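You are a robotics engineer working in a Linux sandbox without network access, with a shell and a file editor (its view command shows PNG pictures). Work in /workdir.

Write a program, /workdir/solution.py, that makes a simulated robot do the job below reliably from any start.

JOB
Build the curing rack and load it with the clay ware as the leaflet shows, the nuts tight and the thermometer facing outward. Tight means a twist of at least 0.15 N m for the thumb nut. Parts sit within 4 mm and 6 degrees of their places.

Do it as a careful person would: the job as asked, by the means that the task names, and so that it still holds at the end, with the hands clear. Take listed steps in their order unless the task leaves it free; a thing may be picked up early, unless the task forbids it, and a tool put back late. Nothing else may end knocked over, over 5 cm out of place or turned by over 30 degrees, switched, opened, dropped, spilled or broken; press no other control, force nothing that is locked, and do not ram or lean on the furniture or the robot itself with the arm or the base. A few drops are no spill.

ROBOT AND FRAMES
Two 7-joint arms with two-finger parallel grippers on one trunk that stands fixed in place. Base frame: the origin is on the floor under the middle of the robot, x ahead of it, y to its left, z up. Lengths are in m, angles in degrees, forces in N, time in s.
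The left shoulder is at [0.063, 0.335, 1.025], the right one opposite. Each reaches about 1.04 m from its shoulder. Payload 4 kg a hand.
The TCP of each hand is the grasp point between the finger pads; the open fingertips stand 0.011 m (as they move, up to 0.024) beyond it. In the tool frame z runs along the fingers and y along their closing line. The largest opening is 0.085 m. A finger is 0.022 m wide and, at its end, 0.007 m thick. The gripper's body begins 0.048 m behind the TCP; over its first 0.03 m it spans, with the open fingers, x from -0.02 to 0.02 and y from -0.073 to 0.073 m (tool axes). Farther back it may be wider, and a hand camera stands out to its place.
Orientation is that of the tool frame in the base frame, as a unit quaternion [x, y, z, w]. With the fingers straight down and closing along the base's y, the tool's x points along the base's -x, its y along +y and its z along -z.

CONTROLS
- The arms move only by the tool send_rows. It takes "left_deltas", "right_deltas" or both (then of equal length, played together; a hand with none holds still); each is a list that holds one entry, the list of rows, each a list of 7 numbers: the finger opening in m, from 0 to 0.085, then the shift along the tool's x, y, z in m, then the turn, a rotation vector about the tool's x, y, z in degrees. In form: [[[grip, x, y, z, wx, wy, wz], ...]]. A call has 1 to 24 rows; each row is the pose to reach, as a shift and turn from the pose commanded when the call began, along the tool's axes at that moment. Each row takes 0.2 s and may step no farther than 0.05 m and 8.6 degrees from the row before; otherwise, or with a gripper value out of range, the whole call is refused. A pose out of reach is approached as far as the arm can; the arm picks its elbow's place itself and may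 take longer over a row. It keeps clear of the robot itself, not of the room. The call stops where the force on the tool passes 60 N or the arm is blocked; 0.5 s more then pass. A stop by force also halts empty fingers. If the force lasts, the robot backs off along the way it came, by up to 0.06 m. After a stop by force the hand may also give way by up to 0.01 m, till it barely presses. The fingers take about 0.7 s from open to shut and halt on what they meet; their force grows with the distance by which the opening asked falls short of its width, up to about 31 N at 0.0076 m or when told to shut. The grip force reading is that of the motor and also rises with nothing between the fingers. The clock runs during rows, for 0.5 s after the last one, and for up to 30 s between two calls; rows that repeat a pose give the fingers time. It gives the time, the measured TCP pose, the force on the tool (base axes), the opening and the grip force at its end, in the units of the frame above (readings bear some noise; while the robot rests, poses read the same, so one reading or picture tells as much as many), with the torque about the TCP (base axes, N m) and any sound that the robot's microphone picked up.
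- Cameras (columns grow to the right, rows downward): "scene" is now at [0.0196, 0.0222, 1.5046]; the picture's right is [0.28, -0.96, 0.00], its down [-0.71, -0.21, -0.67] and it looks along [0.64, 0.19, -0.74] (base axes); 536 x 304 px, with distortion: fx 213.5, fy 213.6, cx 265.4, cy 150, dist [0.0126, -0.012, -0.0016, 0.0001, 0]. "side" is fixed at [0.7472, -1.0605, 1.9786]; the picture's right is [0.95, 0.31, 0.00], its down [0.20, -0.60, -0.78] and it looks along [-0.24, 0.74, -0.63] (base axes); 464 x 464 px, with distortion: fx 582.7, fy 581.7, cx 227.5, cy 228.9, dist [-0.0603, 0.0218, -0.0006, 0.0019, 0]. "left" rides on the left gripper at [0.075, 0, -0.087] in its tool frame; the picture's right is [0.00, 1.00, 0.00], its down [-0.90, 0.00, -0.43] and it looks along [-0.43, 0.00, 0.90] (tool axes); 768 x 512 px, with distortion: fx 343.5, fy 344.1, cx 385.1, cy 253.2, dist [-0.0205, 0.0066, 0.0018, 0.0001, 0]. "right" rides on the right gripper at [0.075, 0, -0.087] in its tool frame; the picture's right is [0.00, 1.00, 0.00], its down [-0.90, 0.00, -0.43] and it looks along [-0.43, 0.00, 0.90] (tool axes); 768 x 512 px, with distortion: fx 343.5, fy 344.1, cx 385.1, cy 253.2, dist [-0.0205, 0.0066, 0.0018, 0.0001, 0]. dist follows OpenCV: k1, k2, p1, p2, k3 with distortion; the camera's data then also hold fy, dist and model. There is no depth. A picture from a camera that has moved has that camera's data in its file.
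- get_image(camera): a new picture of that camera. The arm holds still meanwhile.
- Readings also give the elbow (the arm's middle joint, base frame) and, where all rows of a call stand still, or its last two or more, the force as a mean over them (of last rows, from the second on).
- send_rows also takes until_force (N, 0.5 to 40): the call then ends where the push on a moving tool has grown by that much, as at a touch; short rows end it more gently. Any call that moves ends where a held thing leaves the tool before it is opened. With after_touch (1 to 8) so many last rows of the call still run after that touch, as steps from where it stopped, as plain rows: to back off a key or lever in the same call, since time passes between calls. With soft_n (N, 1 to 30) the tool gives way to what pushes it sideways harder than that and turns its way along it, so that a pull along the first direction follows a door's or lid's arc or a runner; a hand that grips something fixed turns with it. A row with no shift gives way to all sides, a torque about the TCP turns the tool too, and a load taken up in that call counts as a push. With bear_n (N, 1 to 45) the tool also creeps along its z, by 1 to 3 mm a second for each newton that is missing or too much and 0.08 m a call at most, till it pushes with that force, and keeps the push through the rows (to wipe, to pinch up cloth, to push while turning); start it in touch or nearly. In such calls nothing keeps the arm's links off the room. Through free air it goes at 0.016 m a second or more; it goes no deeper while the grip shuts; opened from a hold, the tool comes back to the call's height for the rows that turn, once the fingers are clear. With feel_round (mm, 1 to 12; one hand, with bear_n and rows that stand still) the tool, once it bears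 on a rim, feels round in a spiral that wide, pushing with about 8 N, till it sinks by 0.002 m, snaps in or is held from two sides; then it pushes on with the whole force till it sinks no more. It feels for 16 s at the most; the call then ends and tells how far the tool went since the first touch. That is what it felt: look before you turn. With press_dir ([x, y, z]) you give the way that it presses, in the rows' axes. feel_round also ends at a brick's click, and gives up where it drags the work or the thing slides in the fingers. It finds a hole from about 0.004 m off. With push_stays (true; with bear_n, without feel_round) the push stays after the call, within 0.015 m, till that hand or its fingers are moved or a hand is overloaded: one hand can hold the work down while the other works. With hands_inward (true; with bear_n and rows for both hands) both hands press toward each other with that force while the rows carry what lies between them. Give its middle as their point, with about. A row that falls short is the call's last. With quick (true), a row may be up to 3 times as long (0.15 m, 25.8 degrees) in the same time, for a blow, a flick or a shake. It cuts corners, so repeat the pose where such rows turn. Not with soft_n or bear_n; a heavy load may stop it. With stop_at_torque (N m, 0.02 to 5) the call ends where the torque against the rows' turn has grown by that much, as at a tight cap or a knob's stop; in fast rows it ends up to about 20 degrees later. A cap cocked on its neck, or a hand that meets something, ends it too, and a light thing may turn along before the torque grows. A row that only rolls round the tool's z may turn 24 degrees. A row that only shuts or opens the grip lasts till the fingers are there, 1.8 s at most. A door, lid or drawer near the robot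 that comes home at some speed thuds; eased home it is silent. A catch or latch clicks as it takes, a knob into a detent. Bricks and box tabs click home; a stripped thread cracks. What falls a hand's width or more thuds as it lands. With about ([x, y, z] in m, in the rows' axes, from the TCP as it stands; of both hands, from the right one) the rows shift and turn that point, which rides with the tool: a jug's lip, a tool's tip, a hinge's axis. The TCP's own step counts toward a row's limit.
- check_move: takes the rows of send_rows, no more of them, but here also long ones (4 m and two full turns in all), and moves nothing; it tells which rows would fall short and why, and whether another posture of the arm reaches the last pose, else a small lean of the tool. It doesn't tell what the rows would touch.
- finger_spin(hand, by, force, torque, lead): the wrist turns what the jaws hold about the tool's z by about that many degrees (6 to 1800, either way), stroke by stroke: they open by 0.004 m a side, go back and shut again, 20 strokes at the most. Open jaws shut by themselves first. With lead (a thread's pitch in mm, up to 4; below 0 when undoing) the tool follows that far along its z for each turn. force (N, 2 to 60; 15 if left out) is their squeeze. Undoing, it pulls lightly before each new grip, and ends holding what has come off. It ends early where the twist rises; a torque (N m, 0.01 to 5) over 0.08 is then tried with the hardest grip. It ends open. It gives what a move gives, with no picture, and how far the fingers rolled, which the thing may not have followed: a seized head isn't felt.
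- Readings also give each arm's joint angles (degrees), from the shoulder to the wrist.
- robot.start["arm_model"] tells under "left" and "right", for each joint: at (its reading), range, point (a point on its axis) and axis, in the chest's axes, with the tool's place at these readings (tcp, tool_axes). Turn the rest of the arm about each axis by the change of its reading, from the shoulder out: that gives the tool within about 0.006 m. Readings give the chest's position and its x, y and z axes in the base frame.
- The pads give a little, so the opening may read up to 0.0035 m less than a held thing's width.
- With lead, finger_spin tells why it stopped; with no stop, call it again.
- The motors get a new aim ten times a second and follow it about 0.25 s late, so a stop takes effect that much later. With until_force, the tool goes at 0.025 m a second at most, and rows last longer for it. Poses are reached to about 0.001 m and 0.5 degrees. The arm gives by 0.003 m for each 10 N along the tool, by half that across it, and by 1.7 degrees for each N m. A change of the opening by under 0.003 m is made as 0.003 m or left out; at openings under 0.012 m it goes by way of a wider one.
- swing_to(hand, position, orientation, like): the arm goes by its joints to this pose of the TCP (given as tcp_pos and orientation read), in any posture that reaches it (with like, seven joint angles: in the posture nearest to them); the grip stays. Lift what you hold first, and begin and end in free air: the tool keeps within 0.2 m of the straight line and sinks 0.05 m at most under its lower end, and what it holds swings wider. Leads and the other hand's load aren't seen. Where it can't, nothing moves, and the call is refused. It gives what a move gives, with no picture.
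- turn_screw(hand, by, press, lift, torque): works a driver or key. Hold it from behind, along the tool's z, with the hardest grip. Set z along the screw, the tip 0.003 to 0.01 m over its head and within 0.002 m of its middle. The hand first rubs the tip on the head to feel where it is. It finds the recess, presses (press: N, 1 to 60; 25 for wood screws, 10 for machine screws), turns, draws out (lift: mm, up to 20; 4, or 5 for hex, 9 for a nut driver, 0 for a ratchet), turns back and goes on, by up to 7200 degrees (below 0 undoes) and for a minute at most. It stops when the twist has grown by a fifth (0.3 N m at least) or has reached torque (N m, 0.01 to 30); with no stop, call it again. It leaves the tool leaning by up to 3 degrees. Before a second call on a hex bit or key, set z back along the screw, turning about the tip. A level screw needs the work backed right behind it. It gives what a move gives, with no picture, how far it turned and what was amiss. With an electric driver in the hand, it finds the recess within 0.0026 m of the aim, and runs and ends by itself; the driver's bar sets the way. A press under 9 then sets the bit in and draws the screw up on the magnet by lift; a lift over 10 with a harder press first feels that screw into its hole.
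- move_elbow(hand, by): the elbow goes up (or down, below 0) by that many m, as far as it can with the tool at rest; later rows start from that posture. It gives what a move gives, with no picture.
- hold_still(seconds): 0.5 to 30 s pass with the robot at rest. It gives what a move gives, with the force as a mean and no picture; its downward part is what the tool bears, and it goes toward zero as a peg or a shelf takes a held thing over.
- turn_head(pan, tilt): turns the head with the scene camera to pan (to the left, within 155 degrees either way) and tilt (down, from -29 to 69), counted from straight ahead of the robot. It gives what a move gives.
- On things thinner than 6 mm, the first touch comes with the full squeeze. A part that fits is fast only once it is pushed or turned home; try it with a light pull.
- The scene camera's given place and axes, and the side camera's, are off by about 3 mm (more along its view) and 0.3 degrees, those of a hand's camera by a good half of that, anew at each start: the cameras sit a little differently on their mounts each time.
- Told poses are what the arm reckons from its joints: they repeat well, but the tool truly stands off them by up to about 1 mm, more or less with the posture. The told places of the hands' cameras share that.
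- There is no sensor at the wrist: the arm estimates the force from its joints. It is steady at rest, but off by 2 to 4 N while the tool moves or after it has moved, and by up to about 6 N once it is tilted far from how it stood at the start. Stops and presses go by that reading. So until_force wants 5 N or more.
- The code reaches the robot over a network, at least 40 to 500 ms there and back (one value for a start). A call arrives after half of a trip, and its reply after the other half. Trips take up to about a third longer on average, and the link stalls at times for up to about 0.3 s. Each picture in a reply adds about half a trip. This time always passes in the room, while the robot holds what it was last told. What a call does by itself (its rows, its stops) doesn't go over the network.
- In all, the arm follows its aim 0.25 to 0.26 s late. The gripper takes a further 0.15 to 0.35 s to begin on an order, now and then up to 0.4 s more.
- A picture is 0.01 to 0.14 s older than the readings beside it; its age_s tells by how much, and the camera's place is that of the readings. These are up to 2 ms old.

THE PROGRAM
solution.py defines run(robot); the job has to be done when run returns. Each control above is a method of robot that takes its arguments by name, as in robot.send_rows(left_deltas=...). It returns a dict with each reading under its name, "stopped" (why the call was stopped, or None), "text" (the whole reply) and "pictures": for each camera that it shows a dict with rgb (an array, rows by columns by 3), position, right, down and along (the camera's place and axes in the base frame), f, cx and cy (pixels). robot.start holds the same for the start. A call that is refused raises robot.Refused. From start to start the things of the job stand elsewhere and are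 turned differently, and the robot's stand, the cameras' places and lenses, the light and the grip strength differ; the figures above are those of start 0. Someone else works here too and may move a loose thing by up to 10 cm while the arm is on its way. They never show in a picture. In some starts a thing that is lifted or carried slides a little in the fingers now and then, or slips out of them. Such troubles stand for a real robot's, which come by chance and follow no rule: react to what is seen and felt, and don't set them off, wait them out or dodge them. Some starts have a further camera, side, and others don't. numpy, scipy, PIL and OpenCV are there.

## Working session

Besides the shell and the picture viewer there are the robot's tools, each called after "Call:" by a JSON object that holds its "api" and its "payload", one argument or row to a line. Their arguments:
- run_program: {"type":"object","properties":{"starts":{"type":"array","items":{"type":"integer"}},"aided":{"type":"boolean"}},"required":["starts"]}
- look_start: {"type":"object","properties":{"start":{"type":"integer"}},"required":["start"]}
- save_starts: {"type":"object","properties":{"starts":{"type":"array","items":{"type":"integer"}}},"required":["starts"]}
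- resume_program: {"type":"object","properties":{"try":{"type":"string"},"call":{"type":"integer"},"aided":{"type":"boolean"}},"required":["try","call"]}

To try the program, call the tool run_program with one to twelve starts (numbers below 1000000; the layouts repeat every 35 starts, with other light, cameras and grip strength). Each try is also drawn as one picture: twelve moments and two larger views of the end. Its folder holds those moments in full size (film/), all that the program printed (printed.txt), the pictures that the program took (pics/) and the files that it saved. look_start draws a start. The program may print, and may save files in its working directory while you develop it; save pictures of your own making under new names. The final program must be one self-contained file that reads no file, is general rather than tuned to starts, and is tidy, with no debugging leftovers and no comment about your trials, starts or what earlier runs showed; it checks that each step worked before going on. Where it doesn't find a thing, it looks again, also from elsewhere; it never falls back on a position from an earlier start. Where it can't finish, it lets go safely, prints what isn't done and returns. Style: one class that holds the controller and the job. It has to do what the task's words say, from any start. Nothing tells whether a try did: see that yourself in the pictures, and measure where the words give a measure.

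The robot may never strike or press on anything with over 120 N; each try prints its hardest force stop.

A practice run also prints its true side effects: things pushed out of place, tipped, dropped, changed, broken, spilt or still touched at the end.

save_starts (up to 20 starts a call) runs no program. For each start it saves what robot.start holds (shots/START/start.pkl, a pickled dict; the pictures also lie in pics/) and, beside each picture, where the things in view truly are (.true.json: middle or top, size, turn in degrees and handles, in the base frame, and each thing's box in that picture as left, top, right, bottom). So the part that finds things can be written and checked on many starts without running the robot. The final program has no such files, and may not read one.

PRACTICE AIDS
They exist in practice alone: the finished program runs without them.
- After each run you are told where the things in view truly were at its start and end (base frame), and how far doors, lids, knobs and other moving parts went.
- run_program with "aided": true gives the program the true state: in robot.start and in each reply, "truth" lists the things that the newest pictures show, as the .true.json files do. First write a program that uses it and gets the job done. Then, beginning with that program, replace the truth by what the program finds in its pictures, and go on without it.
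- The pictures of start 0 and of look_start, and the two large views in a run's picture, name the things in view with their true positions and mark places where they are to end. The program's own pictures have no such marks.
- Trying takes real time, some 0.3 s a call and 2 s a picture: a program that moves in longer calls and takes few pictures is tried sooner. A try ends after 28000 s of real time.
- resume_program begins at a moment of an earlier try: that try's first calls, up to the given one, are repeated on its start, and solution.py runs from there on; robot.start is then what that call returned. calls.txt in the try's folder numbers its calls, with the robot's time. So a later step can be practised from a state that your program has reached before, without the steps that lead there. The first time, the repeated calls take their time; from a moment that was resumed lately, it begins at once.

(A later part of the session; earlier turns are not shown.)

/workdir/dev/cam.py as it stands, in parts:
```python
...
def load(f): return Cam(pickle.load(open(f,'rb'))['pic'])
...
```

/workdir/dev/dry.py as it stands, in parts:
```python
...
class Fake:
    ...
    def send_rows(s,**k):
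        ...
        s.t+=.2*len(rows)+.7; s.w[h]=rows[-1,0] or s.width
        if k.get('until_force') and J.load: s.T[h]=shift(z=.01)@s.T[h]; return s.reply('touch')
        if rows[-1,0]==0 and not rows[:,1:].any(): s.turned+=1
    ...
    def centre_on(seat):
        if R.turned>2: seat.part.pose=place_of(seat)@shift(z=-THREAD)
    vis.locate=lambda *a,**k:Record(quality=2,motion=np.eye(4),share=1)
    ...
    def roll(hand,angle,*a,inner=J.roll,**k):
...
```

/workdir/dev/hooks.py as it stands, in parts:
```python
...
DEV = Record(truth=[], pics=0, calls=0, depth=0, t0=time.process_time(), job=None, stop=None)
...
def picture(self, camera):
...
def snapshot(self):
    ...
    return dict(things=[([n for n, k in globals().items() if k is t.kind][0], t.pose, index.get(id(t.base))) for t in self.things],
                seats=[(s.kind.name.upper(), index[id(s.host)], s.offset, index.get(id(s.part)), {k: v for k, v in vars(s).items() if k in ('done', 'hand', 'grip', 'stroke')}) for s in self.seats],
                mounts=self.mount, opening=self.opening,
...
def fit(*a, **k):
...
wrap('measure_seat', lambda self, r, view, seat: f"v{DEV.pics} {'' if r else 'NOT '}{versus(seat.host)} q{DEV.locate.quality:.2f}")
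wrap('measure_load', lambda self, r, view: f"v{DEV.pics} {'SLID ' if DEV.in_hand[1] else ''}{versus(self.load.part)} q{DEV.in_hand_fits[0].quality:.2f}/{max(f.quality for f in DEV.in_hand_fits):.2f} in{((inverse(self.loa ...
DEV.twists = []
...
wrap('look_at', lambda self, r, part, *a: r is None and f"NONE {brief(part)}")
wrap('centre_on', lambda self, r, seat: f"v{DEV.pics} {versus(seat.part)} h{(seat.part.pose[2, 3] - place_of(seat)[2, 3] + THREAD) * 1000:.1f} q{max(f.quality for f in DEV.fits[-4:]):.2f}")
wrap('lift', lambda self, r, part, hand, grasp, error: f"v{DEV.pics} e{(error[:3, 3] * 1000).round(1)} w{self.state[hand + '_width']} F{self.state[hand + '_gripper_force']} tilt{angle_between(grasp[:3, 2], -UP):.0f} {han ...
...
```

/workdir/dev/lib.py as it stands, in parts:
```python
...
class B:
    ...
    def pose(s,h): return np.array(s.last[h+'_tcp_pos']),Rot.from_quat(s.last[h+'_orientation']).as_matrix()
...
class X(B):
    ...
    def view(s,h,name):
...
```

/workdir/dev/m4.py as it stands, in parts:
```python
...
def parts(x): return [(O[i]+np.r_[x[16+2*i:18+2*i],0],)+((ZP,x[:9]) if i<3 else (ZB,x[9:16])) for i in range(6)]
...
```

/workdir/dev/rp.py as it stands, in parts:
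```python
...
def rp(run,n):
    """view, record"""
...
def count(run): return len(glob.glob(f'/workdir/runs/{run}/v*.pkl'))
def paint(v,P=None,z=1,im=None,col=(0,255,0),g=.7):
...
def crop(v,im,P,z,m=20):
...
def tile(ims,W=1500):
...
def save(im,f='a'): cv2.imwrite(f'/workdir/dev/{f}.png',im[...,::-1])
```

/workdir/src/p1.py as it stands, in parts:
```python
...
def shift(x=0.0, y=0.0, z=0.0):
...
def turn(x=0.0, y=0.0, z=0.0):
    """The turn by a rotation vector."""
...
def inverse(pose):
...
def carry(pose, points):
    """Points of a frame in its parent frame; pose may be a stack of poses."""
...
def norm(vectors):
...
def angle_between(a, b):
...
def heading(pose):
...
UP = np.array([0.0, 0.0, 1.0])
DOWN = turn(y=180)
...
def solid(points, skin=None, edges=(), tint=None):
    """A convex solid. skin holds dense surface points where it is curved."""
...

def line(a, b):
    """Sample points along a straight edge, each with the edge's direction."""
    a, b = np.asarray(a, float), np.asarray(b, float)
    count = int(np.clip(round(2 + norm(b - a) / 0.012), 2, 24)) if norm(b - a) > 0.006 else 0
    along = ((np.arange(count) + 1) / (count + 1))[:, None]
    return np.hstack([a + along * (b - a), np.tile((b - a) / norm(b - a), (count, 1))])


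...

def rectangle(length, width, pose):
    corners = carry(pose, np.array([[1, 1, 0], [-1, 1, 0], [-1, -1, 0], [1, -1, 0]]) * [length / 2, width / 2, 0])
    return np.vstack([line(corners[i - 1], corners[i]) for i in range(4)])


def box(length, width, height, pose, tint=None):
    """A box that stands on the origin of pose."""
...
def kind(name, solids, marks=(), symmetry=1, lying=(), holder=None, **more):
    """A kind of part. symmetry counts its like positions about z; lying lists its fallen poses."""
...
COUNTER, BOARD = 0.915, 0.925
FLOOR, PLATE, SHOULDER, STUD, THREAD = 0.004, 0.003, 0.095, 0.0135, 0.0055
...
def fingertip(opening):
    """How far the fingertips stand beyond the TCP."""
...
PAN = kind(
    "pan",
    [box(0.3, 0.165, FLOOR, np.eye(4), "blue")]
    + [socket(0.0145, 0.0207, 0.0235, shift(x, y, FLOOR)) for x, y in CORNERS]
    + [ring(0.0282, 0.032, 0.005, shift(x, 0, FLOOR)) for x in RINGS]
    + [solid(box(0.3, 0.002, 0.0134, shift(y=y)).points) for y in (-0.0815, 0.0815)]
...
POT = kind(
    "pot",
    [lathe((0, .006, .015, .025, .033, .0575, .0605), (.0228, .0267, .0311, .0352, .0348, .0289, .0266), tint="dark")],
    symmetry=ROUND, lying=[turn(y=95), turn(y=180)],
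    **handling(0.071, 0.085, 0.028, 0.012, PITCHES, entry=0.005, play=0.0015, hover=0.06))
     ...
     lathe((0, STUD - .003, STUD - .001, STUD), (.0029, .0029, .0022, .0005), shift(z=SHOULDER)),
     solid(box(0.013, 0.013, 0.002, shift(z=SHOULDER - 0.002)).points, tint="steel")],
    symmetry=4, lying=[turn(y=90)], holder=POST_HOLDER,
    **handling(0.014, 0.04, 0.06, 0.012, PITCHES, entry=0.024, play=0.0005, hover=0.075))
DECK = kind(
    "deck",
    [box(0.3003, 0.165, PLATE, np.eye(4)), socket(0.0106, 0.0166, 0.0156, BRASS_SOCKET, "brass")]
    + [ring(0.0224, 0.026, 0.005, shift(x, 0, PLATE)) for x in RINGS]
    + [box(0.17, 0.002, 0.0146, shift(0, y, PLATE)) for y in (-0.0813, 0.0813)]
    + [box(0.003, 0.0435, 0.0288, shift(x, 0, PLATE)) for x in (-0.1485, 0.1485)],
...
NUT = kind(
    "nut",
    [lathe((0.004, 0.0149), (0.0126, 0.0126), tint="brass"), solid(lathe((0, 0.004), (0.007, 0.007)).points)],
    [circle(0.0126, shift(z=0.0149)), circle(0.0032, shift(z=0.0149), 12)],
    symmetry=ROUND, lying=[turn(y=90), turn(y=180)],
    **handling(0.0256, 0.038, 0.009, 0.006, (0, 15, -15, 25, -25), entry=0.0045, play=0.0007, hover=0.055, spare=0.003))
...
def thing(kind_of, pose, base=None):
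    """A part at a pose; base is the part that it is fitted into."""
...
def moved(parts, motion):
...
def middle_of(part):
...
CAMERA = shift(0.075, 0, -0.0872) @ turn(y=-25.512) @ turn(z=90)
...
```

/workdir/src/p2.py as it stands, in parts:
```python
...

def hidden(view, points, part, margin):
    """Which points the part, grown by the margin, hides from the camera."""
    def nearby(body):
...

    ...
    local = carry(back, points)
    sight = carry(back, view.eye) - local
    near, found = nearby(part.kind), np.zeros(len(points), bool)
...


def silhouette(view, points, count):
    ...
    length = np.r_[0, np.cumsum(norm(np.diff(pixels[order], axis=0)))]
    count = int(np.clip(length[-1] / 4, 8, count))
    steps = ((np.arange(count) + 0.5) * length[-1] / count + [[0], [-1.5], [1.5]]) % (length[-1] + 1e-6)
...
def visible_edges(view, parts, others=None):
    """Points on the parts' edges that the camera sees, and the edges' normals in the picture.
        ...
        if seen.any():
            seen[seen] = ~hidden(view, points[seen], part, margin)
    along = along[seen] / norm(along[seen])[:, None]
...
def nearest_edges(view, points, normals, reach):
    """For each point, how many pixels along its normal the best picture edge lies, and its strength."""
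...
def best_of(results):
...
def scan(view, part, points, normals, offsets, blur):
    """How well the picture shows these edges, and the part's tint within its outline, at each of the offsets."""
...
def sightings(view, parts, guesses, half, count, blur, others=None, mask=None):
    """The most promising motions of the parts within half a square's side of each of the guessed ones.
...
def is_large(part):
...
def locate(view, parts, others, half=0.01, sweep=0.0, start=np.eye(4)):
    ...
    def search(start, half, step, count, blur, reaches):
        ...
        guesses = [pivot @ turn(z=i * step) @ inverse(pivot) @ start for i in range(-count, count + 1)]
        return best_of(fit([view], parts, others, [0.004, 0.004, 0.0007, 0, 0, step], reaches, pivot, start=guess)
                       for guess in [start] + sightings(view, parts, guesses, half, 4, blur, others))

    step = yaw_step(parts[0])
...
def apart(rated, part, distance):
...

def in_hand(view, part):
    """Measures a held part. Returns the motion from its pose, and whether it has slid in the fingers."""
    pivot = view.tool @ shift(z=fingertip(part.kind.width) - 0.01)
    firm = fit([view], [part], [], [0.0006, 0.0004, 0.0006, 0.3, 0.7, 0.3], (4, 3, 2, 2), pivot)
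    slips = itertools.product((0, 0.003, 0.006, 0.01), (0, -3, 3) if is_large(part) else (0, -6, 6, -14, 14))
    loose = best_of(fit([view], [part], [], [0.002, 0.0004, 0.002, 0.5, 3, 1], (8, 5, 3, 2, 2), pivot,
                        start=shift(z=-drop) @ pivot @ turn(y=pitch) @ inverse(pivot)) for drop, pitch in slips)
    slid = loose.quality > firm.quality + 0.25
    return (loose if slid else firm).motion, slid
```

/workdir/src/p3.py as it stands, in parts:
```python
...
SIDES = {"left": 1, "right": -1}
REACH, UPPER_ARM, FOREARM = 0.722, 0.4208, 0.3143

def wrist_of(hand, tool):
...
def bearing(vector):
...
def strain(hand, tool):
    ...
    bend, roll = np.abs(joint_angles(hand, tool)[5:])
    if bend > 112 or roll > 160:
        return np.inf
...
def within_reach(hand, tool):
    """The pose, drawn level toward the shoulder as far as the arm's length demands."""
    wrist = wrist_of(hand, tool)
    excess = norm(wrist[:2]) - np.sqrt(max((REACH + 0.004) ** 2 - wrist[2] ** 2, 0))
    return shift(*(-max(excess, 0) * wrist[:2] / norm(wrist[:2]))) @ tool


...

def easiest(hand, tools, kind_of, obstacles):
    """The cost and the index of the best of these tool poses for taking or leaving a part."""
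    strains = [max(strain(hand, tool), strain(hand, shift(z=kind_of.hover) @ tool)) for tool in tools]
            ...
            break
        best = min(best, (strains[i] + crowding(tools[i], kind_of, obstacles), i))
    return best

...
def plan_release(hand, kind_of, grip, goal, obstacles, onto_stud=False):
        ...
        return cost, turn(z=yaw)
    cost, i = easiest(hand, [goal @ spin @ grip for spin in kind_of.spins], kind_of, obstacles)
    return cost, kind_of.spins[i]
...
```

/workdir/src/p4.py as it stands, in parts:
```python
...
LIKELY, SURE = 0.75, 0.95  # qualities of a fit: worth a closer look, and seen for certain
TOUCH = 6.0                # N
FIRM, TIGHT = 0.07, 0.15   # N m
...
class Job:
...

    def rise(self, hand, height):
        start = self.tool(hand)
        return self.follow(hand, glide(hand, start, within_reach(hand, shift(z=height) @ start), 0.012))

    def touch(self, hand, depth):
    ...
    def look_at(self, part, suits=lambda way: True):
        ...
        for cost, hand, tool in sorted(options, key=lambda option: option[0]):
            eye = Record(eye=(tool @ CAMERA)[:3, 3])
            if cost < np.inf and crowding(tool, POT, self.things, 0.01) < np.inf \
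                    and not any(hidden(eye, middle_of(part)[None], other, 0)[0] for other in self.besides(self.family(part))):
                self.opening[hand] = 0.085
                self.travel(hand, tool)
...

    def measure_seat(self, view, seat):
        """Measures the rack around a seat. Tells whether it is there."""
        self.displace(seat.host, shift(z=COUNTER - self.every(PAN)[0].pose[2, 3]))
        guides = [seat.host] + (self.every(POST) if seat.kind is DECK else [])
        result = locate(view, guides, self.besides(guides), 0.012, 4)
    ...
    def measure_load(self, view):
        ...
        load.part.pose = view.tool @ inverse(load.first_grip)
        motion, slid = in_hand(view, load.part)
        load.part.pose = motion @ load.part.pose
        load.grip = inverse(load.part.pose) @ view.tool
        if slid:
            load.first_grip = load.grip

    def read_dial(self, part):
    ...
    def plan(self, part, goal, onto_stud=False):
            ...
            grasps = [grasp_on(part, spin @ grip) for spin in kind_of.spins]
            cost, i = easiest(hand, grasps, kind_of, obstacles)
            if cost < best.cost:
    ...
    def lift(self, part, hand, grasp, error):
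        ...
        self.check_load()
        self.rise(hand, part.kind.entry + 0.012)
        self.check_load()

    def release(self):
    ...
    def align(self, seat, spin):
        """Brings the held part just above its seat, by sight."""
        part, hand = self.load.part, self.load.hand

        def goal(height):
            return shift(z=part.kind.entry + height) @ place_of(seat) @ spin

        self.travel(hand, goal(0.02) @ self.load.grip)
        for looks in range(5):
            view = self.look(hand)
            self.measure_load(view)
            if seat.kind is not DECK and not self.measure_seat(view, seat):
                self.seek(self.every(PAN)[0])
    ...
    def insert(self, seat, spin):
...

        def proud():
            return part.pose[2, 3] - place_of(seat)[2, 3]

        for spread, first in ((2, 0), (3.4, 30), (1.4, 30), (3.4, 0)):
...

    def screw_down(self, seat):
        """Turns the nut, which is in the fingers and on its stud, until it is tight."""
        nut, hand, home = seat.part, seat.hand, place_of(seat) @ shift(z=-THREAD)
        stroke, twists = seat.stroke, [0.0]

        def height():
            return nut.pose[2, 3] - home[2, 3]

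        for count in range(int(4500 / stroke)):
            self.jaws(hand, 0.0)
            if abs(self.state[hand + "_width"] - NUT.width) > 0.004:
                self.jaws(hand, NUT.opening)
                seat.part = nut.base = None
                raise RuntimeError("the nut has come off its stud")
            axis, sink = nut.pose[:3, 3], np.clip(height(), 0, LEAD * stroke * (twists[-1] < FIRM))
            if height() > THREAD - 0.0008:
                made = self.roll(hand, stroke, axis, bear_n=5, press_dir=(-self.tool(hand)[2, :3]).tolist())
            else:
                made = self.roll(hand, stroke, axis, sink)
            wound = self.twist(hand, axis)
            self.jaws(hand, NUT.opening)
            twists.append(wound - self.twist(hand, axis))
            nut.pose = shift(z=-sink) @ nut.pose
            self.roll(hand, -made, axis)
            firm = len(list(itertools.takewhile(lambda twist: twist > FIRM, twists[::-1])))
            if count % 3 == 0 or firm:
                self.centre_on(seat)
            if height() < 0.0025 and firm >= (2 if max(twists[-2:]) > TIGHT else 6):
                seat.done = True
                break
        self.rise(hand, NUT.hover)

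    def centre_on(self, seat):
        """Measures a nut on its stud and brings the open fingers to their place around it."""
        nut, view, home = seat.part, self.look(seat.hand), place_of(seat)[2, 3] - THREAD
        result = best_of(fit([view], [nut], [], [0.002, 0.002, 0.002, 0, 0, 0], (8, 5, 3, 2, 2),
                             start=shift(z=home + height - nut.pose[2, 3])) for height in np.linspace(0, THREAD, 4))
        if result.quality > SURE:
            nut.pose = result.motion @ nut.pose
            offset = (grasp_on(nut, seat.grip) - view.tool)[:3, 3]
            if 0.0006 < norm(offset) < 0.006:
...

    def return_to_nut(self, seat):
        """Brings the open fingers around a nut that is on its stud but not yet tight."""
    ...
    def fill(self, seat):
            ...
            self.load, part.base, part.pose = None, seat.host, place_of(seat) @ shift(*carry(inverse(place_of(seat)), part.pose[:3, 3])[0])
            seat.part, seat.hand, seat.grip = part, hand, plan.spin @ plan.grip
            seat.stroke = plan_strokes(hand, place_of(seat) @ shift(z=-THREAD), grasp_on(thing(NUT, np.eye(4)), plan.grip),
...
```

```bash
cd /workdir; rm -rf src_v3; cp -r src src_v3; python3 - <<'EOF'
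import re
def sub(f,a,b,n=1):
    s=open(f).read(); assert s.count(a)>=1,(f,a); assert n!=1 or s.count(a)==1,(f,a,s.count(a)); open(f,'w').write(s.replace(a,b))
p1,p2,p3,p4=[f'src/p{i}.py' for i in (1,2,3,4)]
# reach
sub(p3,'''    """The pose, drawn level toward the shoulder as far as the arm's length demands."""
    wrist = wrist_of(hand, tool)
    excess = norm(wrist[:2]) - np.sqrt(max((REACH + 0.004) ** 2 - wrist[2] ** 2, 0))
    return shift(*(-max(excess, 0) * wrist[:2] / norm(wrist[:2]))) @ tool
''','''    """The pose, drawn level toward the shoulder as far as the arm's length and the wrist's bend demand."""
    for _ in range(20):
        wrist = wrist_of(hand, tool)
        excess = max(norm(wrist) - REACH - 0.004, 0.0015 * (joint_angles(hand, tool)[5] - BEND - 1.5))
        if excess < 0.0005:
            break
        tool = shift(*(-excess * wrist[:2] / norm(wrist[:2]))) @ tool
    return tool
''')
sub(p3,"REACH, UPPER_ARM, FOREARM = 0.722, 0.4208, 0.3143","REACH, UPPER_ARM, FOREARM, BEND = 0.722, 0.4208, 0.3143, 112")
sub(p3,"if bend > 112 or","if bend > BEND or")
# hidden takes the eye
sub(p2,'''def hidden(view, points, part, margin):
    """Which points the part, grown by the margin, hides from the camera."""''','''def hidden(eye, points, part, margin=0.0):
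    """Which points the part, grown by the margin, hides from the eye."""''')
sub(p2,"sight = carry(back, view.eye) - local","sight = carry(back, eye) - local")
sub(p2,"~hidden(view, points[seen], part, margin)","~hidden(view.eye, points[seen], part, margin)")
sub(p3,'''def easiest(hand, tools, kind_of, obstacles):
    """The cost and the index of the best of these tool poses for taking or leaving a part."""''','''def blindness(tool, spot, radius, obstacles):
    """How much of the near side of a level circle around the spot the obstacles hide from the hand's camera."""
    eye = (tool @ CAMERA)[:3, 3]
    points = spot + radius * np.array([turn(z=bearing(eye - spot) + angle)[:3, 0] for angle in (-50, 0, 50)])
    return np.any([hidden(eye, points, other) for other in obstacles], 0).mean()


def easiest(hand, tools, kind_of, spot, obstacles):
    """The cost and the index of the best of these tool poses for taking or leaving a part at the spot."""''')
sub(p3,'''        best = min(best, (strains[i] + crowding(tools[i], kind_of, obstacles), i))
''','''        cost = strains[i] + crowding(tools[i], kind_of, obstacles)
        if cost < best[0]:
            best = min(best, (cost + 1.5 * blindness(tools[i], spot + kind_of.entry * UP + 0.002 * UP, kind_of.width / 2, obstacles), i))
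''')
sub(p3,"for spin in kind_of.spins], kind_of, obstacles)","for spin in kind_of.spins], kind_of, goal[:3, 3], obstacles)")
sub(p4,"easiest(hand, grasps, kind_of, obstacles)","easiest(hand, grasps, kind_of, part.pose[:3, 3], obstacles)")
sub(p4,'''            eye = Record(eye=(tool @ CAMERA)[:3, 3])
            if cost < np.inf and crowding(tool, POT, self.things, 0.01) < np.inf \\
                    and not any(hidden(eye, middle_of(part)[None], other, 0)[0] for other in self.besides(self.family(part))):
''','''            if cost < np.inf and crowding(tool, POT, self.things, 0.01) < np.inf \\
                    and not blindness(tool, middle_of(part), 0, self.besides(self.family(part))):
''')
# locate prefers the known place
sub(p2,'''        return best_of(fit([view], parts, others, [0.004, 0.004, 0.0007, 0, 0, step], reaches, pivot, start=guess)
                       for guess in [start] + sightings(view, parts, guesses, half, 4, blur, others))
''','''        results = [fit([view], parts, others, [0.004, 0.004, 0.0007, 0, 0, step], reaches, pivot, start=guess)
                   for guess in [start] + sightings(view, parts, guesses, half, 4, blur, others)]
        return max(results, key=lambda one: one.quality - 0.3 * norm((one.motion @ inverse(start) @ pivot - pivot)[:3, 3]) / half)
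''')
EOF
cd dev; export OMP_NUM_THREADS=1 OPENBLAS_NUM_THREADS=1; cat > e3.py <<'EOF'
from rp import *
# measure_seat replay on all pictures with a load, starting from truth + typical offset
import itertools
rng=np.random.default_rng(0)
for run in sys.argv[1:]:
    out=[]
    for n in range(7,count(run)+1):
        d=pickle.load(open(f'/workdir/runs/{run}/v{n:03d}.pkl','rb'))
        if not d['load'] or d['things'][d['load'][0]][0] not in('POT',): continue
        v,d=rp(run,n)
        T=[p for p in d.true if p.kind is PAN]
        if not T or norm(v.tool[:2,3]-T[0].pose[:2,3])>0.15: continue
        pan=[p for p in d.parts if p.kind is PAN][0]
        t=T[0].pose.copy(); t[2,3]=COUNTER
        if abs((heading(t)-heading(pan.pose)+180)%360-180)>90: t=t@turn(z=180)
        pan.pose=shift(*rng.normal(0,.002,2))@t
        r=locate(v,[pan],[o for o in d.parts if o is not pan],0.012,4)
        e=((r.motion@pan.pose)-t)[:2,3]*1000
        out.append(f"{n}:{e[0]:.0f},{e[1]:.0f}")
    print(run,' '.join(out))
EOF
python3 e3.py 025_start3 025_start0 025_start2 025_start43
```

```text
025_start3 10:1,1 11:1,1 17:1,1 18:1,1 25:0,1 26:-1,0 27:0,-8 28:-2,-1 29:-1,-2 30:0,1 31:0,1 32:-0,1 33:0,1 34:-1,-2 36:1,1 37:1,1 42:0,0 43:0,1 44:-1,-0
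025_start0 9:1,0 10:1,0 15:-0,-0 16:-0,-0 22:-0,-0 23:-0,-1
025_start2 9:0,0 10:0,0 15:-0,0 16:0,0 21:0,0 22:0,0
025_start43 10:1,0 11:1,1 17:-0,0 18:-0,1 24:-0,0 25:-0,1
```

```bash
cd /workdir/dev; export OMP_NUM_THREADS=1 OPENBLAS_NUM_THREADS=1; cat > e4.py <<'EOF'
from rp import *
import rp as M
KIND=sys.argv[1]
rng=np.random.default_rng(0)
data=[]
for run in sorted(glob.glob('/workdir/runs/020_*')+glob.glob('/workdir/runs/025_*')):
    run=run.split('/')[-1]; prev=None
    for n in range(7,count(run)+1):
        d=pickle.load(open(f'/workdir/runs/{run}/v{n:03d}.pkl','rb'))
        if d['load'] and d['things'][d['load'][0]][0]==KIND:
            if prev is None: k=0; g=d['load'][3]
            if k<2: data.append((run,n,g))
            k+=1; prev=1
        else: prev=None
K=getattr(M,KIND)
rows=[]
for run,n,g in data[int(sys.argv[2])::2]:
    v,d=rp(run,n)
    p=thing(K,v.tool@inverse(g))
    T=[t for t in d.true if t.kind is K]
    if not T: continue
    t=min(T,key=lambda t:norm(middle_of(t)-middle_of(p)))
    if t.t['tilt']>2 or norm(middle_of(t)-middle_of(p))>.02: continue
    pivot = v.tool @ shift(z=fingertip(K.width) - 0.01)
    F=[]; f0=M.fit
    def ff(*a,**k):
        r=f0(*a,**k); F.append(r); return r
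    M.fit=ff; m,slid=in_hand(v,p); M.fit=f0
    firm=F[0]; loose=best_of(F[1:])
    def dev(a,b):
        return norm((a@p.pose-b@p.pose)[:2,3])*1000,(a@p.pose-b@p.pose)[2,3]*1000,angle_between((a@p.pose)[:3,2],(b@p.pose)[:3,2])
    # pretend that it has slid
    dz,dp=rng.uniform(.001,.005),rng.uniform(-5,5)
    q=thing(K,inverse(shift(z=-dz)@pivot@turn(y=dp)@inverse(pivot))@p.pose)
    m2,s2=in_hand(v,q)
    rows.append([firm.quality,loose.quality-firm.quality,*dev(loose.motion,firm.motion),*dev(firm.motion,np.eye(4)),s2,*dev(m2@q.pose@inverse(p.pose),firm.motion)])
    if slid: print('false slide',run,n,np.round(rows[-1],2))
R=np.array(rows); print(len(R))
for i,name in enumerate('firm gain loose_xy loose_z loose_tilt firm_xy firm_z firm_tilt detected sl_xy sl_z sl_tilt'.split()): print(f'{name:11s}',np.percentile(R[:,i],[0,10,50,90,100]).round(2),R[:,i].mean().round(2))
EOF
python3 e4.py POST 0 > /tmp/a0.txt &
cd /workdir; sleep 3; python3 - <<'EOF'
def sub(f,a,b,n=1):
    s=open(f).read(); assert s.count(a)>=1,(f,a); assert n!=1 or s.count(a)==1,(f,a,s.count(a)); open(f,'w').write(s.replace(a,b))
p1,p2,p3,p4=[f'src/p{i}.py' for i in (1,2,3,4)]
sub(p1,'''    count = int(np.clip(round(2 + norm(b - a) / 0.012), 2, 24)) if norm(b - a) > 0.006 else 0
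''','''    count = int(np.clip(round(2 + norm(b - a) / spacing), 2, 24)) if norm(b - a) > 0.006 else 0
''')
sub(p1,"def line(a, b):","def line(a, b, spacing=0.012):")
sub(p1,"def rectangle(length, width, pose):","def rectangle(length, width, pose, spacing=0.012):")
sub(p1,"line(corners[i - 1], corners[i]) for i in range(4)","line(corners[i - 1], corners[i], spacing) for i in range(4)")
sub(p1,'''     solid(box(0.013, 0.013, 0.002, shift(z=SHOULDER - 0.002)).points, tint="steel")],
''','''     solid(box(0.013, 0.013, 0.002, shift(z=SHOULDER - 0.002)).points, tint="steel")],
    [rectangle(0.0138, 0.0138, np.eye(4), 0.002)],
''')
sub(p2,"count = int(np.clip(length[-1] / 4, 8, count))","count = int(np.clip(min(length[-1] / 4, norm(np.diff(points[order], axis=0)).sum() / 0.0025), 8, count))")
EOF
cd dev; python3 e4.py POST 0 > /tmp/a1.txt; wait; cat /tmp/a0.txt /tmp/a1.txt
```

```text
false slide 020_start14 69 [ 1.15  0.27  5.08 -2.7   4.12  0.58 -0.2   0.35  1.    4.58 -4.9   4.69]
58
firm        [1.   1.22 1.48 1.74 1.85] 1.49
gain        [-0.17 -0.01  0.05  0.16  0.27] 0.06
loose_xy    [0.05 0.15 0.42 5.13 8.07] 1.32
loose_z     [-4.72 -2.7  -1.07  0.59  2.34] -1.11
loose_tilt  [0.04 0.09 0.47 4.15 7.  ] 1.17
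firm_xy     [0.05 0.18 0.47 0.9  1.08] 0.48
firm_z      [-0.44 -0.31 -0.05  0.14  0.42] -0.06
firm_tilt   [0.09 0.14 0.35 0.57 0.83] 0.36
detected    [0. 0. 1. 1. 1.] 0.67
sl_xy       [0.05 0.1  1.21 4.29 8.17] 1.8
sl_z        [-5.81 -2.79  0.34  3.53  5.32] 0.28
sl_tilt     [0.05 0.16 1.18 4.49 7.13] 1.78
false slide 020_start0 36 [ 1.19  0.4   5.86 -4.17  5.75  0.11 -0.09  0.36  1.    5.42 -5.45  6.31]
false slide 020_start14 69 [ 1.26  0.31  4.6  -4.54  4.57  0.55 -0.18  0.35  1.    5.09 -2.39  4.01]
58
firm        [1.16 1.37 1.56 1.77 1.86] 1.56
gain        [-0.15 -0.03  0.02  0.15  0.4 ] 0.04
loose_xy    [0.01 0.08 0.34 3.11 8.4 ] 1.07
loose_z     [-4.54 -2.71 -1.    0.37  1.81] -1.13
loose_tilt  [0.03 0.09 0.34 2.46 6.62] 0.93
firm_xy     [0.08 0.12 0.52 0.93 1.16] 0.53
firm_z      [-0.5  -0.29 -0.09  0.08  0.17] -0.1
firm_tilt   [0.05 0.12 0.35 0.6  0.87] 0.38
detected    [0. 0. 1. 1. 1.] 0.81
sl_xy       [ 0.04  0.08  0.57  3.42 24.4 ] 1.56
sl_z        [-5.88 -3.68 -0.37  2.54  5.12] -0.59
sl_tilt     [ 0.01  0.1   0.56  3.62 22.02] 1.55
```

```bash
cd /workdir; python3 - <<'EOF'
def sub(f,a,b,n=1):
    s=open(f).read(); assert s.count(a)>=1,(f,a); assert n!=1 or s.count(a)==1,(f,a,s.count(a)); open(f,'w').write(s.replace(a,b))
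p1,p2,p3,p4=[f'src/p{i}.py' for i in (1,2,3,4)]
s=open(p2).read(); a=s.index('def in_hand')
open(p2,'w').write(s[:a]+'''def in_hand(view, part):
    """Measures a held part, which may have slid from the pose in which it was taken. Returns the motion."""
    def merit(result):
        return result.quality - min(25 * norm(carry(result.motion - np.eye(4), carry(part.pose, part.kind.points))).max(), 0.3)

    pivot = view.tool @ shift(z=fingertip(part.kind.width) - 0.01)
    firm = fit([view], [part], [], [0.0006, 0.0004, 0.0006, 0.3, 0.7, 0.3], (4, 3, 2, 2), pivot)
    slips = itertools.product((0, 0.003, 0.006, 0.01), (0, -3, 3) if is_large(part) else (0, -4, 4, -9, 9, -15, 15))
    loose = max((fit([view], [part], [], [0.002, 0.0004, 0.002, 0.5, 3, 1], (8, 5, 3, 2, 2), pivot,
                     start=shift(z=-drop) @ pivot @ turn(y=pitch) @ inverse(pivot)) for drop, pitch in slips), key=merit)
    return (loose if merit(loose) > merit(firm) + 0.16 else firm).motion
''')
sub(p4,'''        motion, slid = in_hand(view, load.part)
        load.part.pose = motion @ load.part.pose
        load.grip = inverse(load.part.pose) @ view.tool
        if slid:
            load.first_grip = load.grip
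''','''        load.part.pose = in_hand(view, load.part) @ load.part.pose
        load.grip = inverse(load.part.pose) @ view.tool
''')
sub('dev/e4.py',"M.fit=ff; m,slid=in_hand(v,p); M.fit=f0","M.fit=ff; m=in_hand(v,p); M.fit=f0; slid=m is not F[0].motion")
sub('dev/e4.py',"m2,s2=in_hand(v,q)","F=[]; M.fit=ff; m2=in_hand(v,q); M.fit=f0; s2=m2 is not F[0].motion")
sub('dev/hooks.py',"{'SLID ' if DEV.in_hand[1] else ''}","{'SLID ' if DEV.in_hand is not DEV.in_hand_fits[0].motion else ''}")
EOF
cd dev; export OMP_NUM_THREADS=1 OPENBLAS_NUM_THREADS=1; python3 e4.py POST 0 > /tmp/a0.txt & python3 e4.py POST 1 > /tmp/a1.txt; wait; cat /tmp/a0.txt /tmp/a1.txt
```

```text
false slide 020_start0 36 [ 1.19  0.4   5.89 -4.05  5.69  0.11 -0.09  0.36  1.    5.69 -4.65  5.93]
false slide 020_start14 69 [ 1.26  0.37  5.   -2.8   4.11  0.55 -0.18  0.35  1.    5.09 -2.39  4.01]
58
firm        [1.16 1.37 1.56 1.77 1.86] 1.56
gain        [-0.13 -0.02  0.03  0.15  0.4 ] 0.05
loose_xy    [0.01 0.08 0.35 3.35 8.41] 1.14
loose_z     [-4.43 -2.7  -1.02  0.17  1.81] -1.12
loose_tilt  [0.03 0.06 0.31 3.03 6.6 ] 0.99
firm_xy     [0.08 0.12 0.52 0.93 1.16] 0.53
firm_z      [-0.5  -0.29 -0.09  0.08  0.17] -0.1
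firm_tilt   [0.05 0.12 0.35 0.6  0.87] 0.38
detected    [0. 0. 1. 1. 1.] 0.78
sl_xy       [0.02 0.1  0.38 2.37 8.32] 1.0
sl_z        [-4.65 -1.92  0.32  3.31  5.12] 0.51
sl_tilt     [0.03 0.1  0.32 2.08 6.74] 0.9
false slide 020_start5 28 [ 1.19  0.33  3.54 -3.02  3.32  0.44  0.12  0.1   0.    5.53  4.63  5.24]
false slide 020_start62 36 [ 1.4   0.34  6.22 -1.42  4.29  0.7   0.03  0.42  1.    0.87  2.85  0.43]
false slide 025_start14 51 [ 1.31  0.3   5.21 -3.27  4.38  0.53  0.    0.1   1.    5.27 -3.    4.3 ]
59
firm        [1.19 1.3  1.55 1.77 1.9 ] 1.54
gain        [-0.1  -0.02  0.09  0.22  0.34] 0.1
loose_xy    [0.05 0.16 1.84 5.49 7.73] 2.44
loose_z     [-7.83 -3.27 -1.88  0.25  0.76] -1.83
loose_tilt  [0.06 0.15 1.86 4.66 6.59] 2.09
firm_xy     [0.11 0.23 0.45 0.86 1.02] 0.5
firm_z      [-0.33 -0.23 -0.07  0.1   0.19] -0.07
firm_tilt   [0.04 0.1  0.31 0.5  0.64] 0.32
detected    [0.  0.8 1.  1.  1. ] 0.9
sl_xy       [0.07 0.14 0.56 5.27 7.5 ] 1.41
sl_z        [-4.55 -2.54 -0.14  2.36  4.63] -0.07
sl_tilt     [0.05 0.12 0.45 4.34 6.26] 1.21
```

```bash
cd /workdir/dev; export OMP_NUM_THREADS=1 OPENBLAS_NUM_THREADS=1; cat > e2.py <<'EOF'
from rp import *
import rp as M
ims=[]
for a in sys.argv[1:]:
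    run,n=a.split(':'); n=int(n); m=n
    while pickle.load(open(f'/workdir/runs/{run}/v{m-1:03d}.pkl','rb'))['load']: m-=1
    v,d=rp(run,n); g=rp(run,m)[1].load[3]
    p=thing(d.parts[d.load[0]].kind,v.tool@inverse(g))
    F=[]; f0=M.fit
    def ff(*a,**k):
        r=f0(*a,**k); F.append(r); return r
    M.fit=ff; m=in_hand(v,p); M.fit=f0
    for r in (F[0],best_of(F[1:])):
        q=moved([p],r.motion); P,N=visible_edges(v,q,[])
        o,s=nearest_edges(v,P,N,2); good=(abs(o)<1.2)&(s>3)
        print(a,round(r.quality,2),len(P),good.sum(),scan(v,q[0],P,N,np.zeros((1,3)),1.5).round(2))
        im=paint(v,P[good],4); paint(v,P[~good],4,im,(255,0,0)); ims.append(crop(v,im,carry(p.pose,p.kind.points),4,18))
save(tile(ims,1500))
EOF
python3 e2.py 020_start0:36 020_start62:36 025_start14:51 020_start5:28
```

```text
020_start0:36 1.19 56 36 [0.55]
020_start0:36 1.59 63 48 [0.83]
020_start62:36 1.4 52 38 [0.67]
020_start62:36 1.74 56 48 [0.89]
025_start14:51 1.31 54 39 [0.59]
025_start14:51 1.61 55 45 [0.8]
020_start5:28 1.19 52 31 [0.59]
020_start5:28 1.52 53 41 [0.75]
```

View /workdir/dev/a.png

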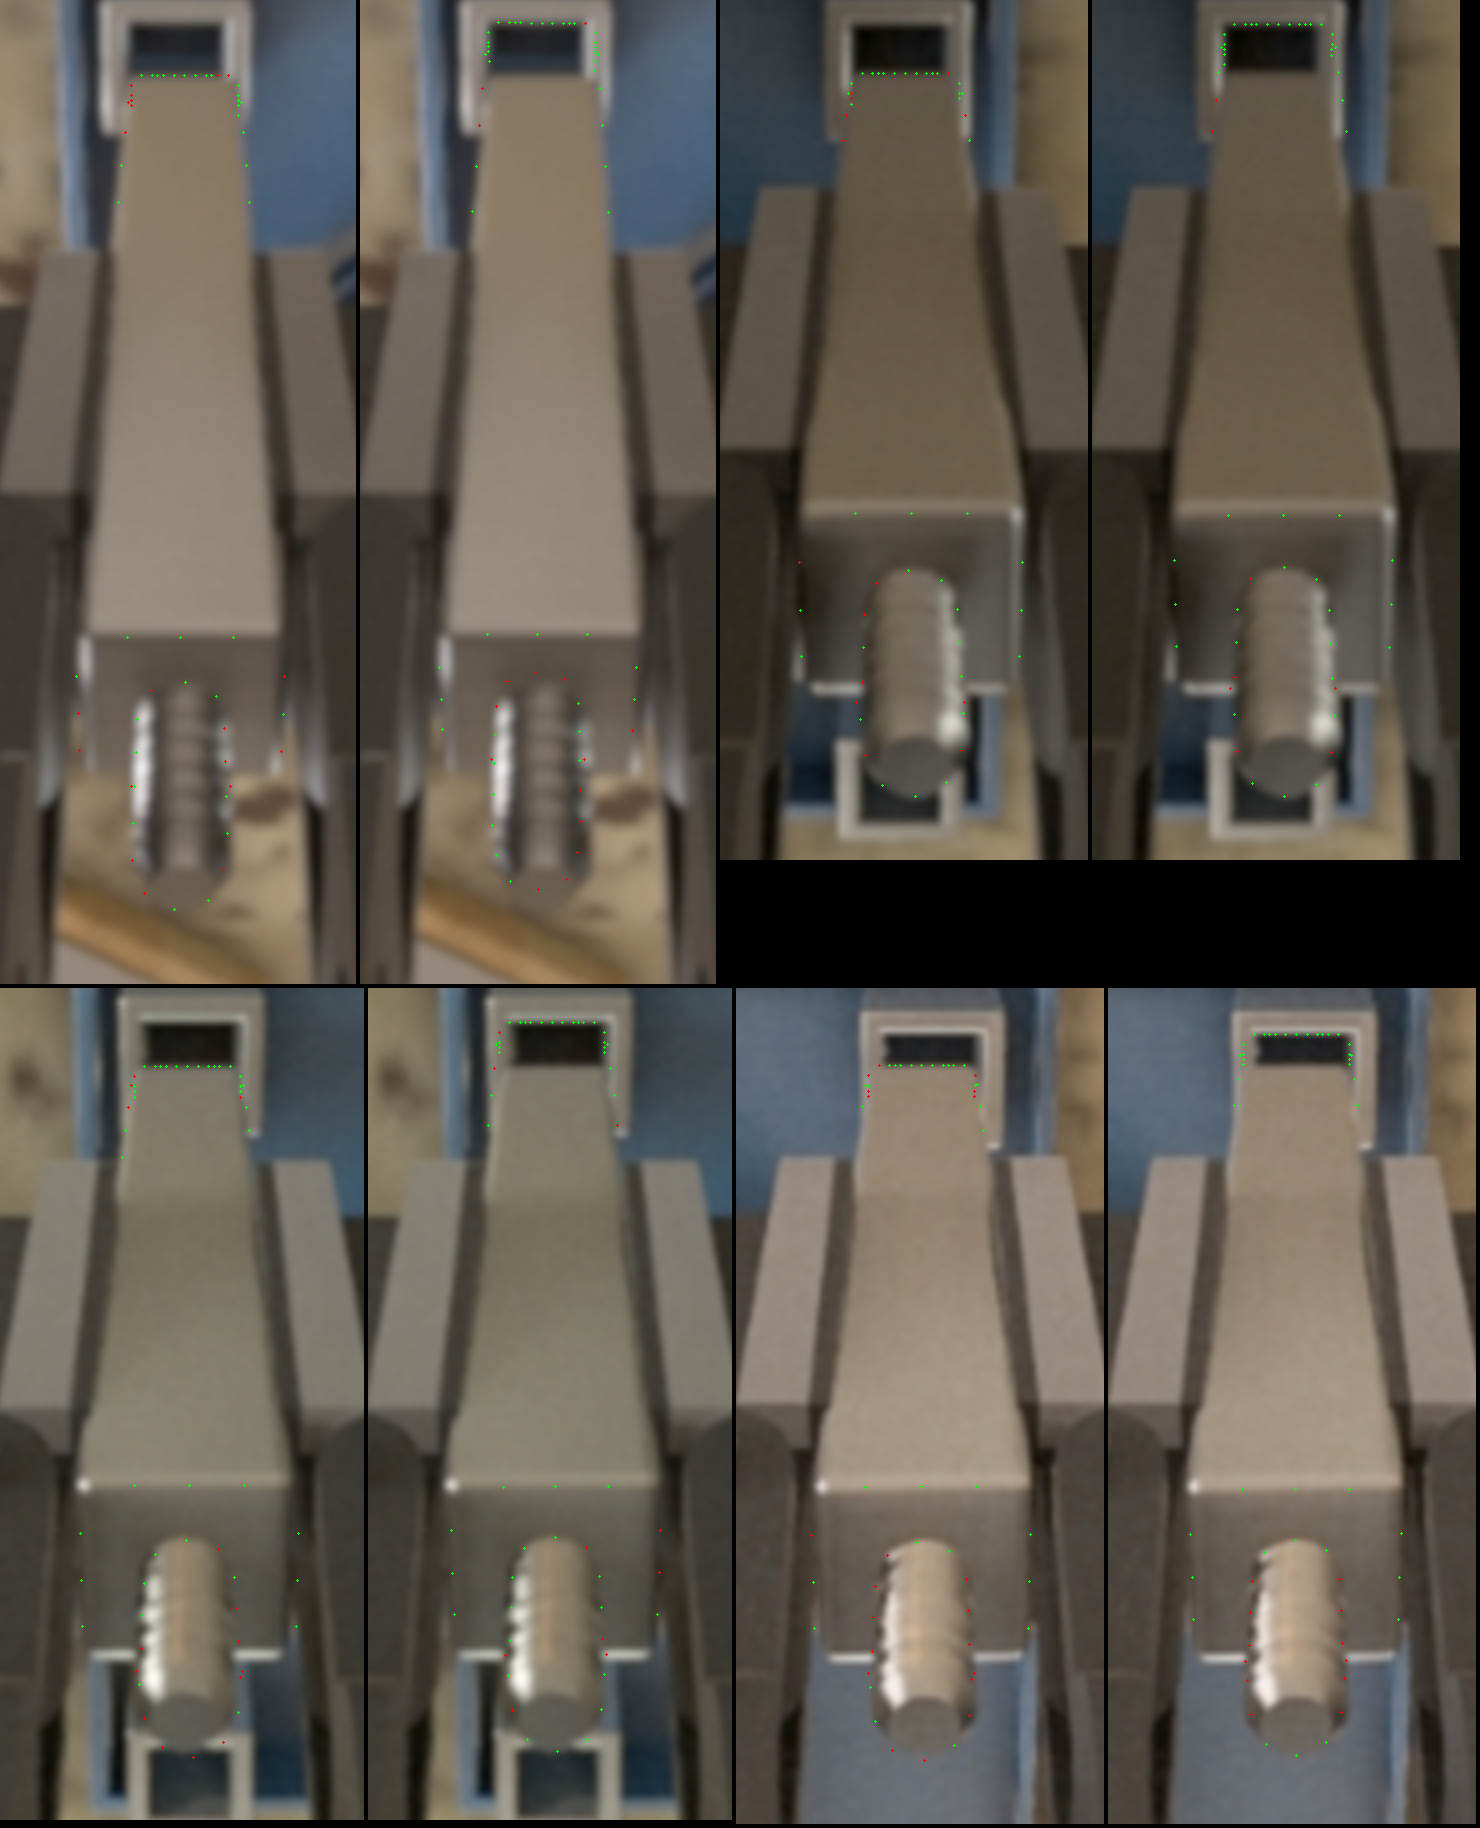

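```bash
cd /workdir; python3 - <<'EOF'
def sub(f,a,b,n=1):
    s=open(f).read(); assert s.count(a)>=1,(f,a); assert n!=1 or s.count(a)==1,(f,a,s.count(a)); open(f,'w').write(s.replace(a,b))
p1,p2,p3,p4=[f'src/p{i}.py' for i in (1,2,3,4)]
sub(p4,'''        """Brings the held part just above its seat, by sight."""
        part, hand = self.load.part, self.load.hand

        def goal(height):
            return shift(z=part.kind.entry + height) @ place_of(seat) @ spin

        self.travel(hand, goal(0.02) @ self.load.grip)
        for looks in range(5):
            view = self.look(hand)
            self.measure_load(view)
''','''        """Brings the held part just above its seat, by sight. The first look is from aside, to tell the two apart."""
        part, hand = self.load.part, self.load.hand

        def goal(height):
            return shift(z=part.kind.entry + height) @ place_of(seat) @ spin

        self.travel(hand, goal(0.04) @ self.load.grip @ shift(y=0.016) if part.kind.holder else goal(0.02) @ self.load.grip)
        for looks in range(5):
            view = self.look(hand)
            if is_large(part) or not looks:
                self.measure_load(view)
''')
sub(p4,'''        def proud():
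            return part.pose[2, 3] - place_of(seat)[2, 3]
''','''        def proud():
            return part.pose[2, 3] - self.level_of(seat)
''')
sub(p4,'''    def measure_seat(self, view, seat):
        """Measures the rack around a seat. Tells whether it is there."""
        self.displace(seat.host, shift(z=COUNTER - self.every(PAN)[0].pose[2, 3]))
''','''    def level_of(self, seat):
        """The height of a seat as the rack's build gives it, which is surer than a picture's."""
        return place_of(seat)[2, 3] + COUNTER - self.every(PAN)[0].pose[2, 3]

    def measure_seat(self, view, seat):
        """Measures the rack around a seat. Tells whether it is there."""
        self.displace(seat.host, shift(z=self.level_of(seat) - place_of(seat)[2, 3]))
''')
s=open(p4).read(); a=s.index("    def screw_down"); b=s.index("    def return_to_nut")
s=s[:a]+'''    def screw_down(self, seat):
        """Turns the nut, which is in the fingers and on its stud, until it is tight."""
        nut, hand, twists = seat.part, seat.hand, [0.0]

        def sunk():
            return seat.top - nut.pose[2, 3]

        for count in range(int(4500 / seat.stroke)):
            axis, starting = nut.pose[:3, 3], sunk() < 0.0012
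            self.jaws(hand, 0.0)
            if abs(self.state[hand + "_width"] - NUT.width) > 0.004 or (starting and count * seat.stroke > 1800):
                self.jaws(hand, NUT.opening)
                self.rise(hand, NUT.hover)
                seat.part = nut.base = None
                raise RuntimeError("the nut has not caught its thread")
            if starting:
                made = self.roll(hand, seat.stroke, axis, bear_n=5, press_dir=(-self.tool(hand)[2, :3]).tolist())
            else:
                sink = LEAD * seat.stroke * (twists[-1] < FIRM)
                made = self.roll(hand, seat.stroke, axis, sink)
                nut.pose = shift(z=-sink) @ nut.pose
            wound = self.twist(hand, axis)
            self.jaws(hand, NUT.opening)
            twists.append(wound - self.twist(hand, axis))
            self.roll(hand, -made, axis)
            firm = len(list(itertools.takewhile(lambda twist: twist > FIRM, twists[::-1])))
            if starting or firm or count % 3 == 0:
                self.centre_on(seat)
            if sunk() > 0.003 and firm >= (2 if max(twists[-2:]) > TIGHT else 6):
                seat.done = True
                break
        self.rise(hand, NUT.hover)

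    def centre_on(self, seat):
        """Measures a nut on its stud and brings the open fingers to their place around it."""
        nut, view = seat.part, self.look(seat.hand)
        result = best_of(fit([view], [nut], [], [0.002, 0.002, 0.002, 0, 0, 0], (8, 5, 3, 2, 2),
                             start=shift(z=self.level_of(seat) - depth - nut.pose[2, 3])) for depth in np.linspace(0, THREAD, 4))
        if result.quality > SURE:
            nut.pose = result.motion @ nut.pose
            seat.top = max(seat.top, nut.pose[2, 3])
            offset = (grasp_on(nut, seat.grip) - view.tool)[:3, 3]
            if 0.0006 < norm(offset) < 0.008:
                self.follow(seat.hand, [shift(*0.8 * offset) @ self.tool(seat.hand)], until_force=TOUCH + 2)

'''+s[b:]
open(p4,'w').write(s)
sub(p4,"seat.part, seat.hand, seat.grip = part, hand, plan.spin @ plan.grip","seat.part, seat.hand, seat.grip, seat.top = part, hand, plan.spin @ plan.grip, 0.0")
sub(p4,'''    def rise(self, hand, height):
        start = self.tool(hand)
        return self.follow(hand, glide(hand, start, within_reach(hand, shift(z=height) @ start), 0.012))
''','''    def rise(self, hand, height, **options):
        start = self.tool(hand)
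        return self.follow(hand, glide(hand, start, within_reach(hand, shift(z=height) @ start), 0.012), **options)
''')
sub(p4,'''        self.rise(hand, part.kind.entry + 0.012)
        self.check_load()
''','''        stopped = self.rise(hand, part.kind.entry + 0.012, until_force=PULL)
        self.check_load()
        if stopped:
            self.release()
            raise RuntimeError(f"the {part.kind.name} is stuck")
''')
sub(p4,"TOUCH = 6.0                # N","TOUCH, PULL = 6.0, 14.0    # N")
sub('dev/hooks.py',"('done', 'hand', 'grip', 'stroke')","('done', 'hand', 'grip', 'stroke', 'top')")
sub('dev/hooks.py',"h{(seat.part.pose[2, 3] - place_of(seat)[2, 3] + THREAD) * 1000:.1f}","sunk{(seat.top - seat.part.pose[2, 3]) * 1000:.1f}")
sub('dev/dry.py',"if k.get('until_force') and J.load:","if k.get('until_force',99)<10 and J.load:")
sub('dev/dry.py',"        if R.turned>2: seat.part.pose","        seat.top=place_of(seat)[2,3]\n        if R.turned>2: seat.part.pose")
EOF
cat > dev/x3.py <<'EOF'

def truth_of(self, hand, name='deck'):
    self.picture(hand)
    t = [t for t in DEV.truth if name in t['name']][0]
    return t
def build(self):
    deck, hand, s = self.every(DECK)[0], 'left', self.state
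    def report(tag):
        t = truth_of(self, hand); T = self.tool(hand)
        print(tag, 'rel', (carry(inverse(T), t['centre'])[0] * 1000).round(0), 'tilt', t['tilt'], 'z', t['foot_top_z'], 'w', s[hand + '_width'], 'Fg', s[hand + '_gripper_force'], 'F', s[hand + '_ft_force'], 'T', s[hand + '_ft_torque'], 't', round(s['clock']))
    tests = {'rim': (shift(0, -0.0813, PLATE), 0, 0.002, 0.03), 'brass': (shift(-0.038, -0.066, PLATE), 0, 0.0327, 0.05), 'ring': (shift(0, 0, PLATE), 90, 0.052, 0.066)}
    for name, (at, spin, width, opening) in tests.items():
        self.opening[hand] = 0.085
        self.travel(hand, shift(z=0.09) @ deck.pose @ turn(z=90) @ DOWN @ turn(z=0) if strain(hand, shift(z=0.09) @ deck.pose @ turn(z=90) @ DOWN) < strain(hand, shift(z=0.09) @ deck.pose @ turn(z=-90) @ DOWN) else shift(z=0.09) @ deck.pose @ turn(z=-90) @ DOWN)
        self.examine([self.look(hand)], deck)
        deck.pose[2, 3] = BOARD
        tools = [deck.pose @ at @ turn(z=spin + k) @ shift(z=0.0005) @ DOWN @ shift(z=-fingertip(width)) for k in (0, 180)]
        tool = min(tools, key=lambda t: strain(hand, t))
        self.opening[hand] = opening
        self.travel(hand, shift(z=0.03) @ tool)
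        self.follow(hand, [tool], until_force=8)
        self.jaws(hand, 0.0)
        report(name + ' shut')
        top = shift(z=0.035) @ tool
        self.follow(hand, glide(hand, tool, top, 0.006)); report(name + ' lifted')
        self.order('hold_still', seconds=10); report(name + ' held')
        for k in range(3):
            for _ in range(2):
                self.follow(hand, [shift(z=0.03) @ top, shift(z=0.06) @ top, shift(z=0.06) @ top, shift(z=0.03) @ top, top])
                self.follow(hand, [shift(-0.03) @ top, shift(-0.06) @ top, shift(-0.06) @ top, shift(-0.03) @ top, top])
            report(name + f' shaken{k}')
        self.follow(hand, glide(hand, self.tool(hand), tool, 0.003), until_force=10)
        self.jaws(hand, opening)
        self.rise(hand, 0.06)
Job.build = build
EOF
python3 - <<'EOF'
import pickle
d=pickle.load(open('/workdir/runs/025_start2/s0179.pkl','rb')); print([(s[0],s[4]) for s in d['seats']])
EOF
grep -n "fill SEATED post" runs/025_start2/log.txt; grep -c . runs/025_start2/calls.txt;  grep -n "refused" runs/025_start2/log.txt | head -3; sed -n 175,182p runs/025_start2/calls.txt; python3 dev/mkres.py 025_start2 s0179 x3
```

```text
[('POT', {'done': True}), ('POT', {'done': True}), ('POT', {'done': True}), ('POST', {'done': True}), ('POST', {'done': True}), ('POST', {'done': True}), ('POST', {'done': True}), ('DECK', {'done': False}), ('NUT', {'done': False}), ('NUT', {'done': False}), ('NUT', {'done': False}), ('NUT', {'done': False}), ('BEAKER', {'done': False}), ('BEAKER', {'done': False}), ('BEAKER', {'done': False}), ('THERMOMETER', {'done': False})]
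66:  244.1 c109  fill SEATED post cpu 26
85:  288.1 c134  fill SEATED post cpu 29
104:  334.1 c160  fill SEATED post cpu 31
117:  371.5 c179  fill SEATED post cpu 33
315
3:   71.2 c23     !! order RuntimeError('swing_to was refused: it found no way there; nothing moved')
124:  382.1 c184    !! order RuntimeError('swing_to was refused: it found no way there; nothing moved')
129:  393.6 c189    !! order RuntimeError('swing_to was refused: it found no way there; nothing moved')
175 361.8 s get_image
176 367.4 s send_rows
177 369.1 s send_rows
178 371.5 s send_rows
179 371.9 s get_image
180 375.6 s send_rows
181 376.0 s get_image
182 379.5 s send_rows
resume at call 179
```

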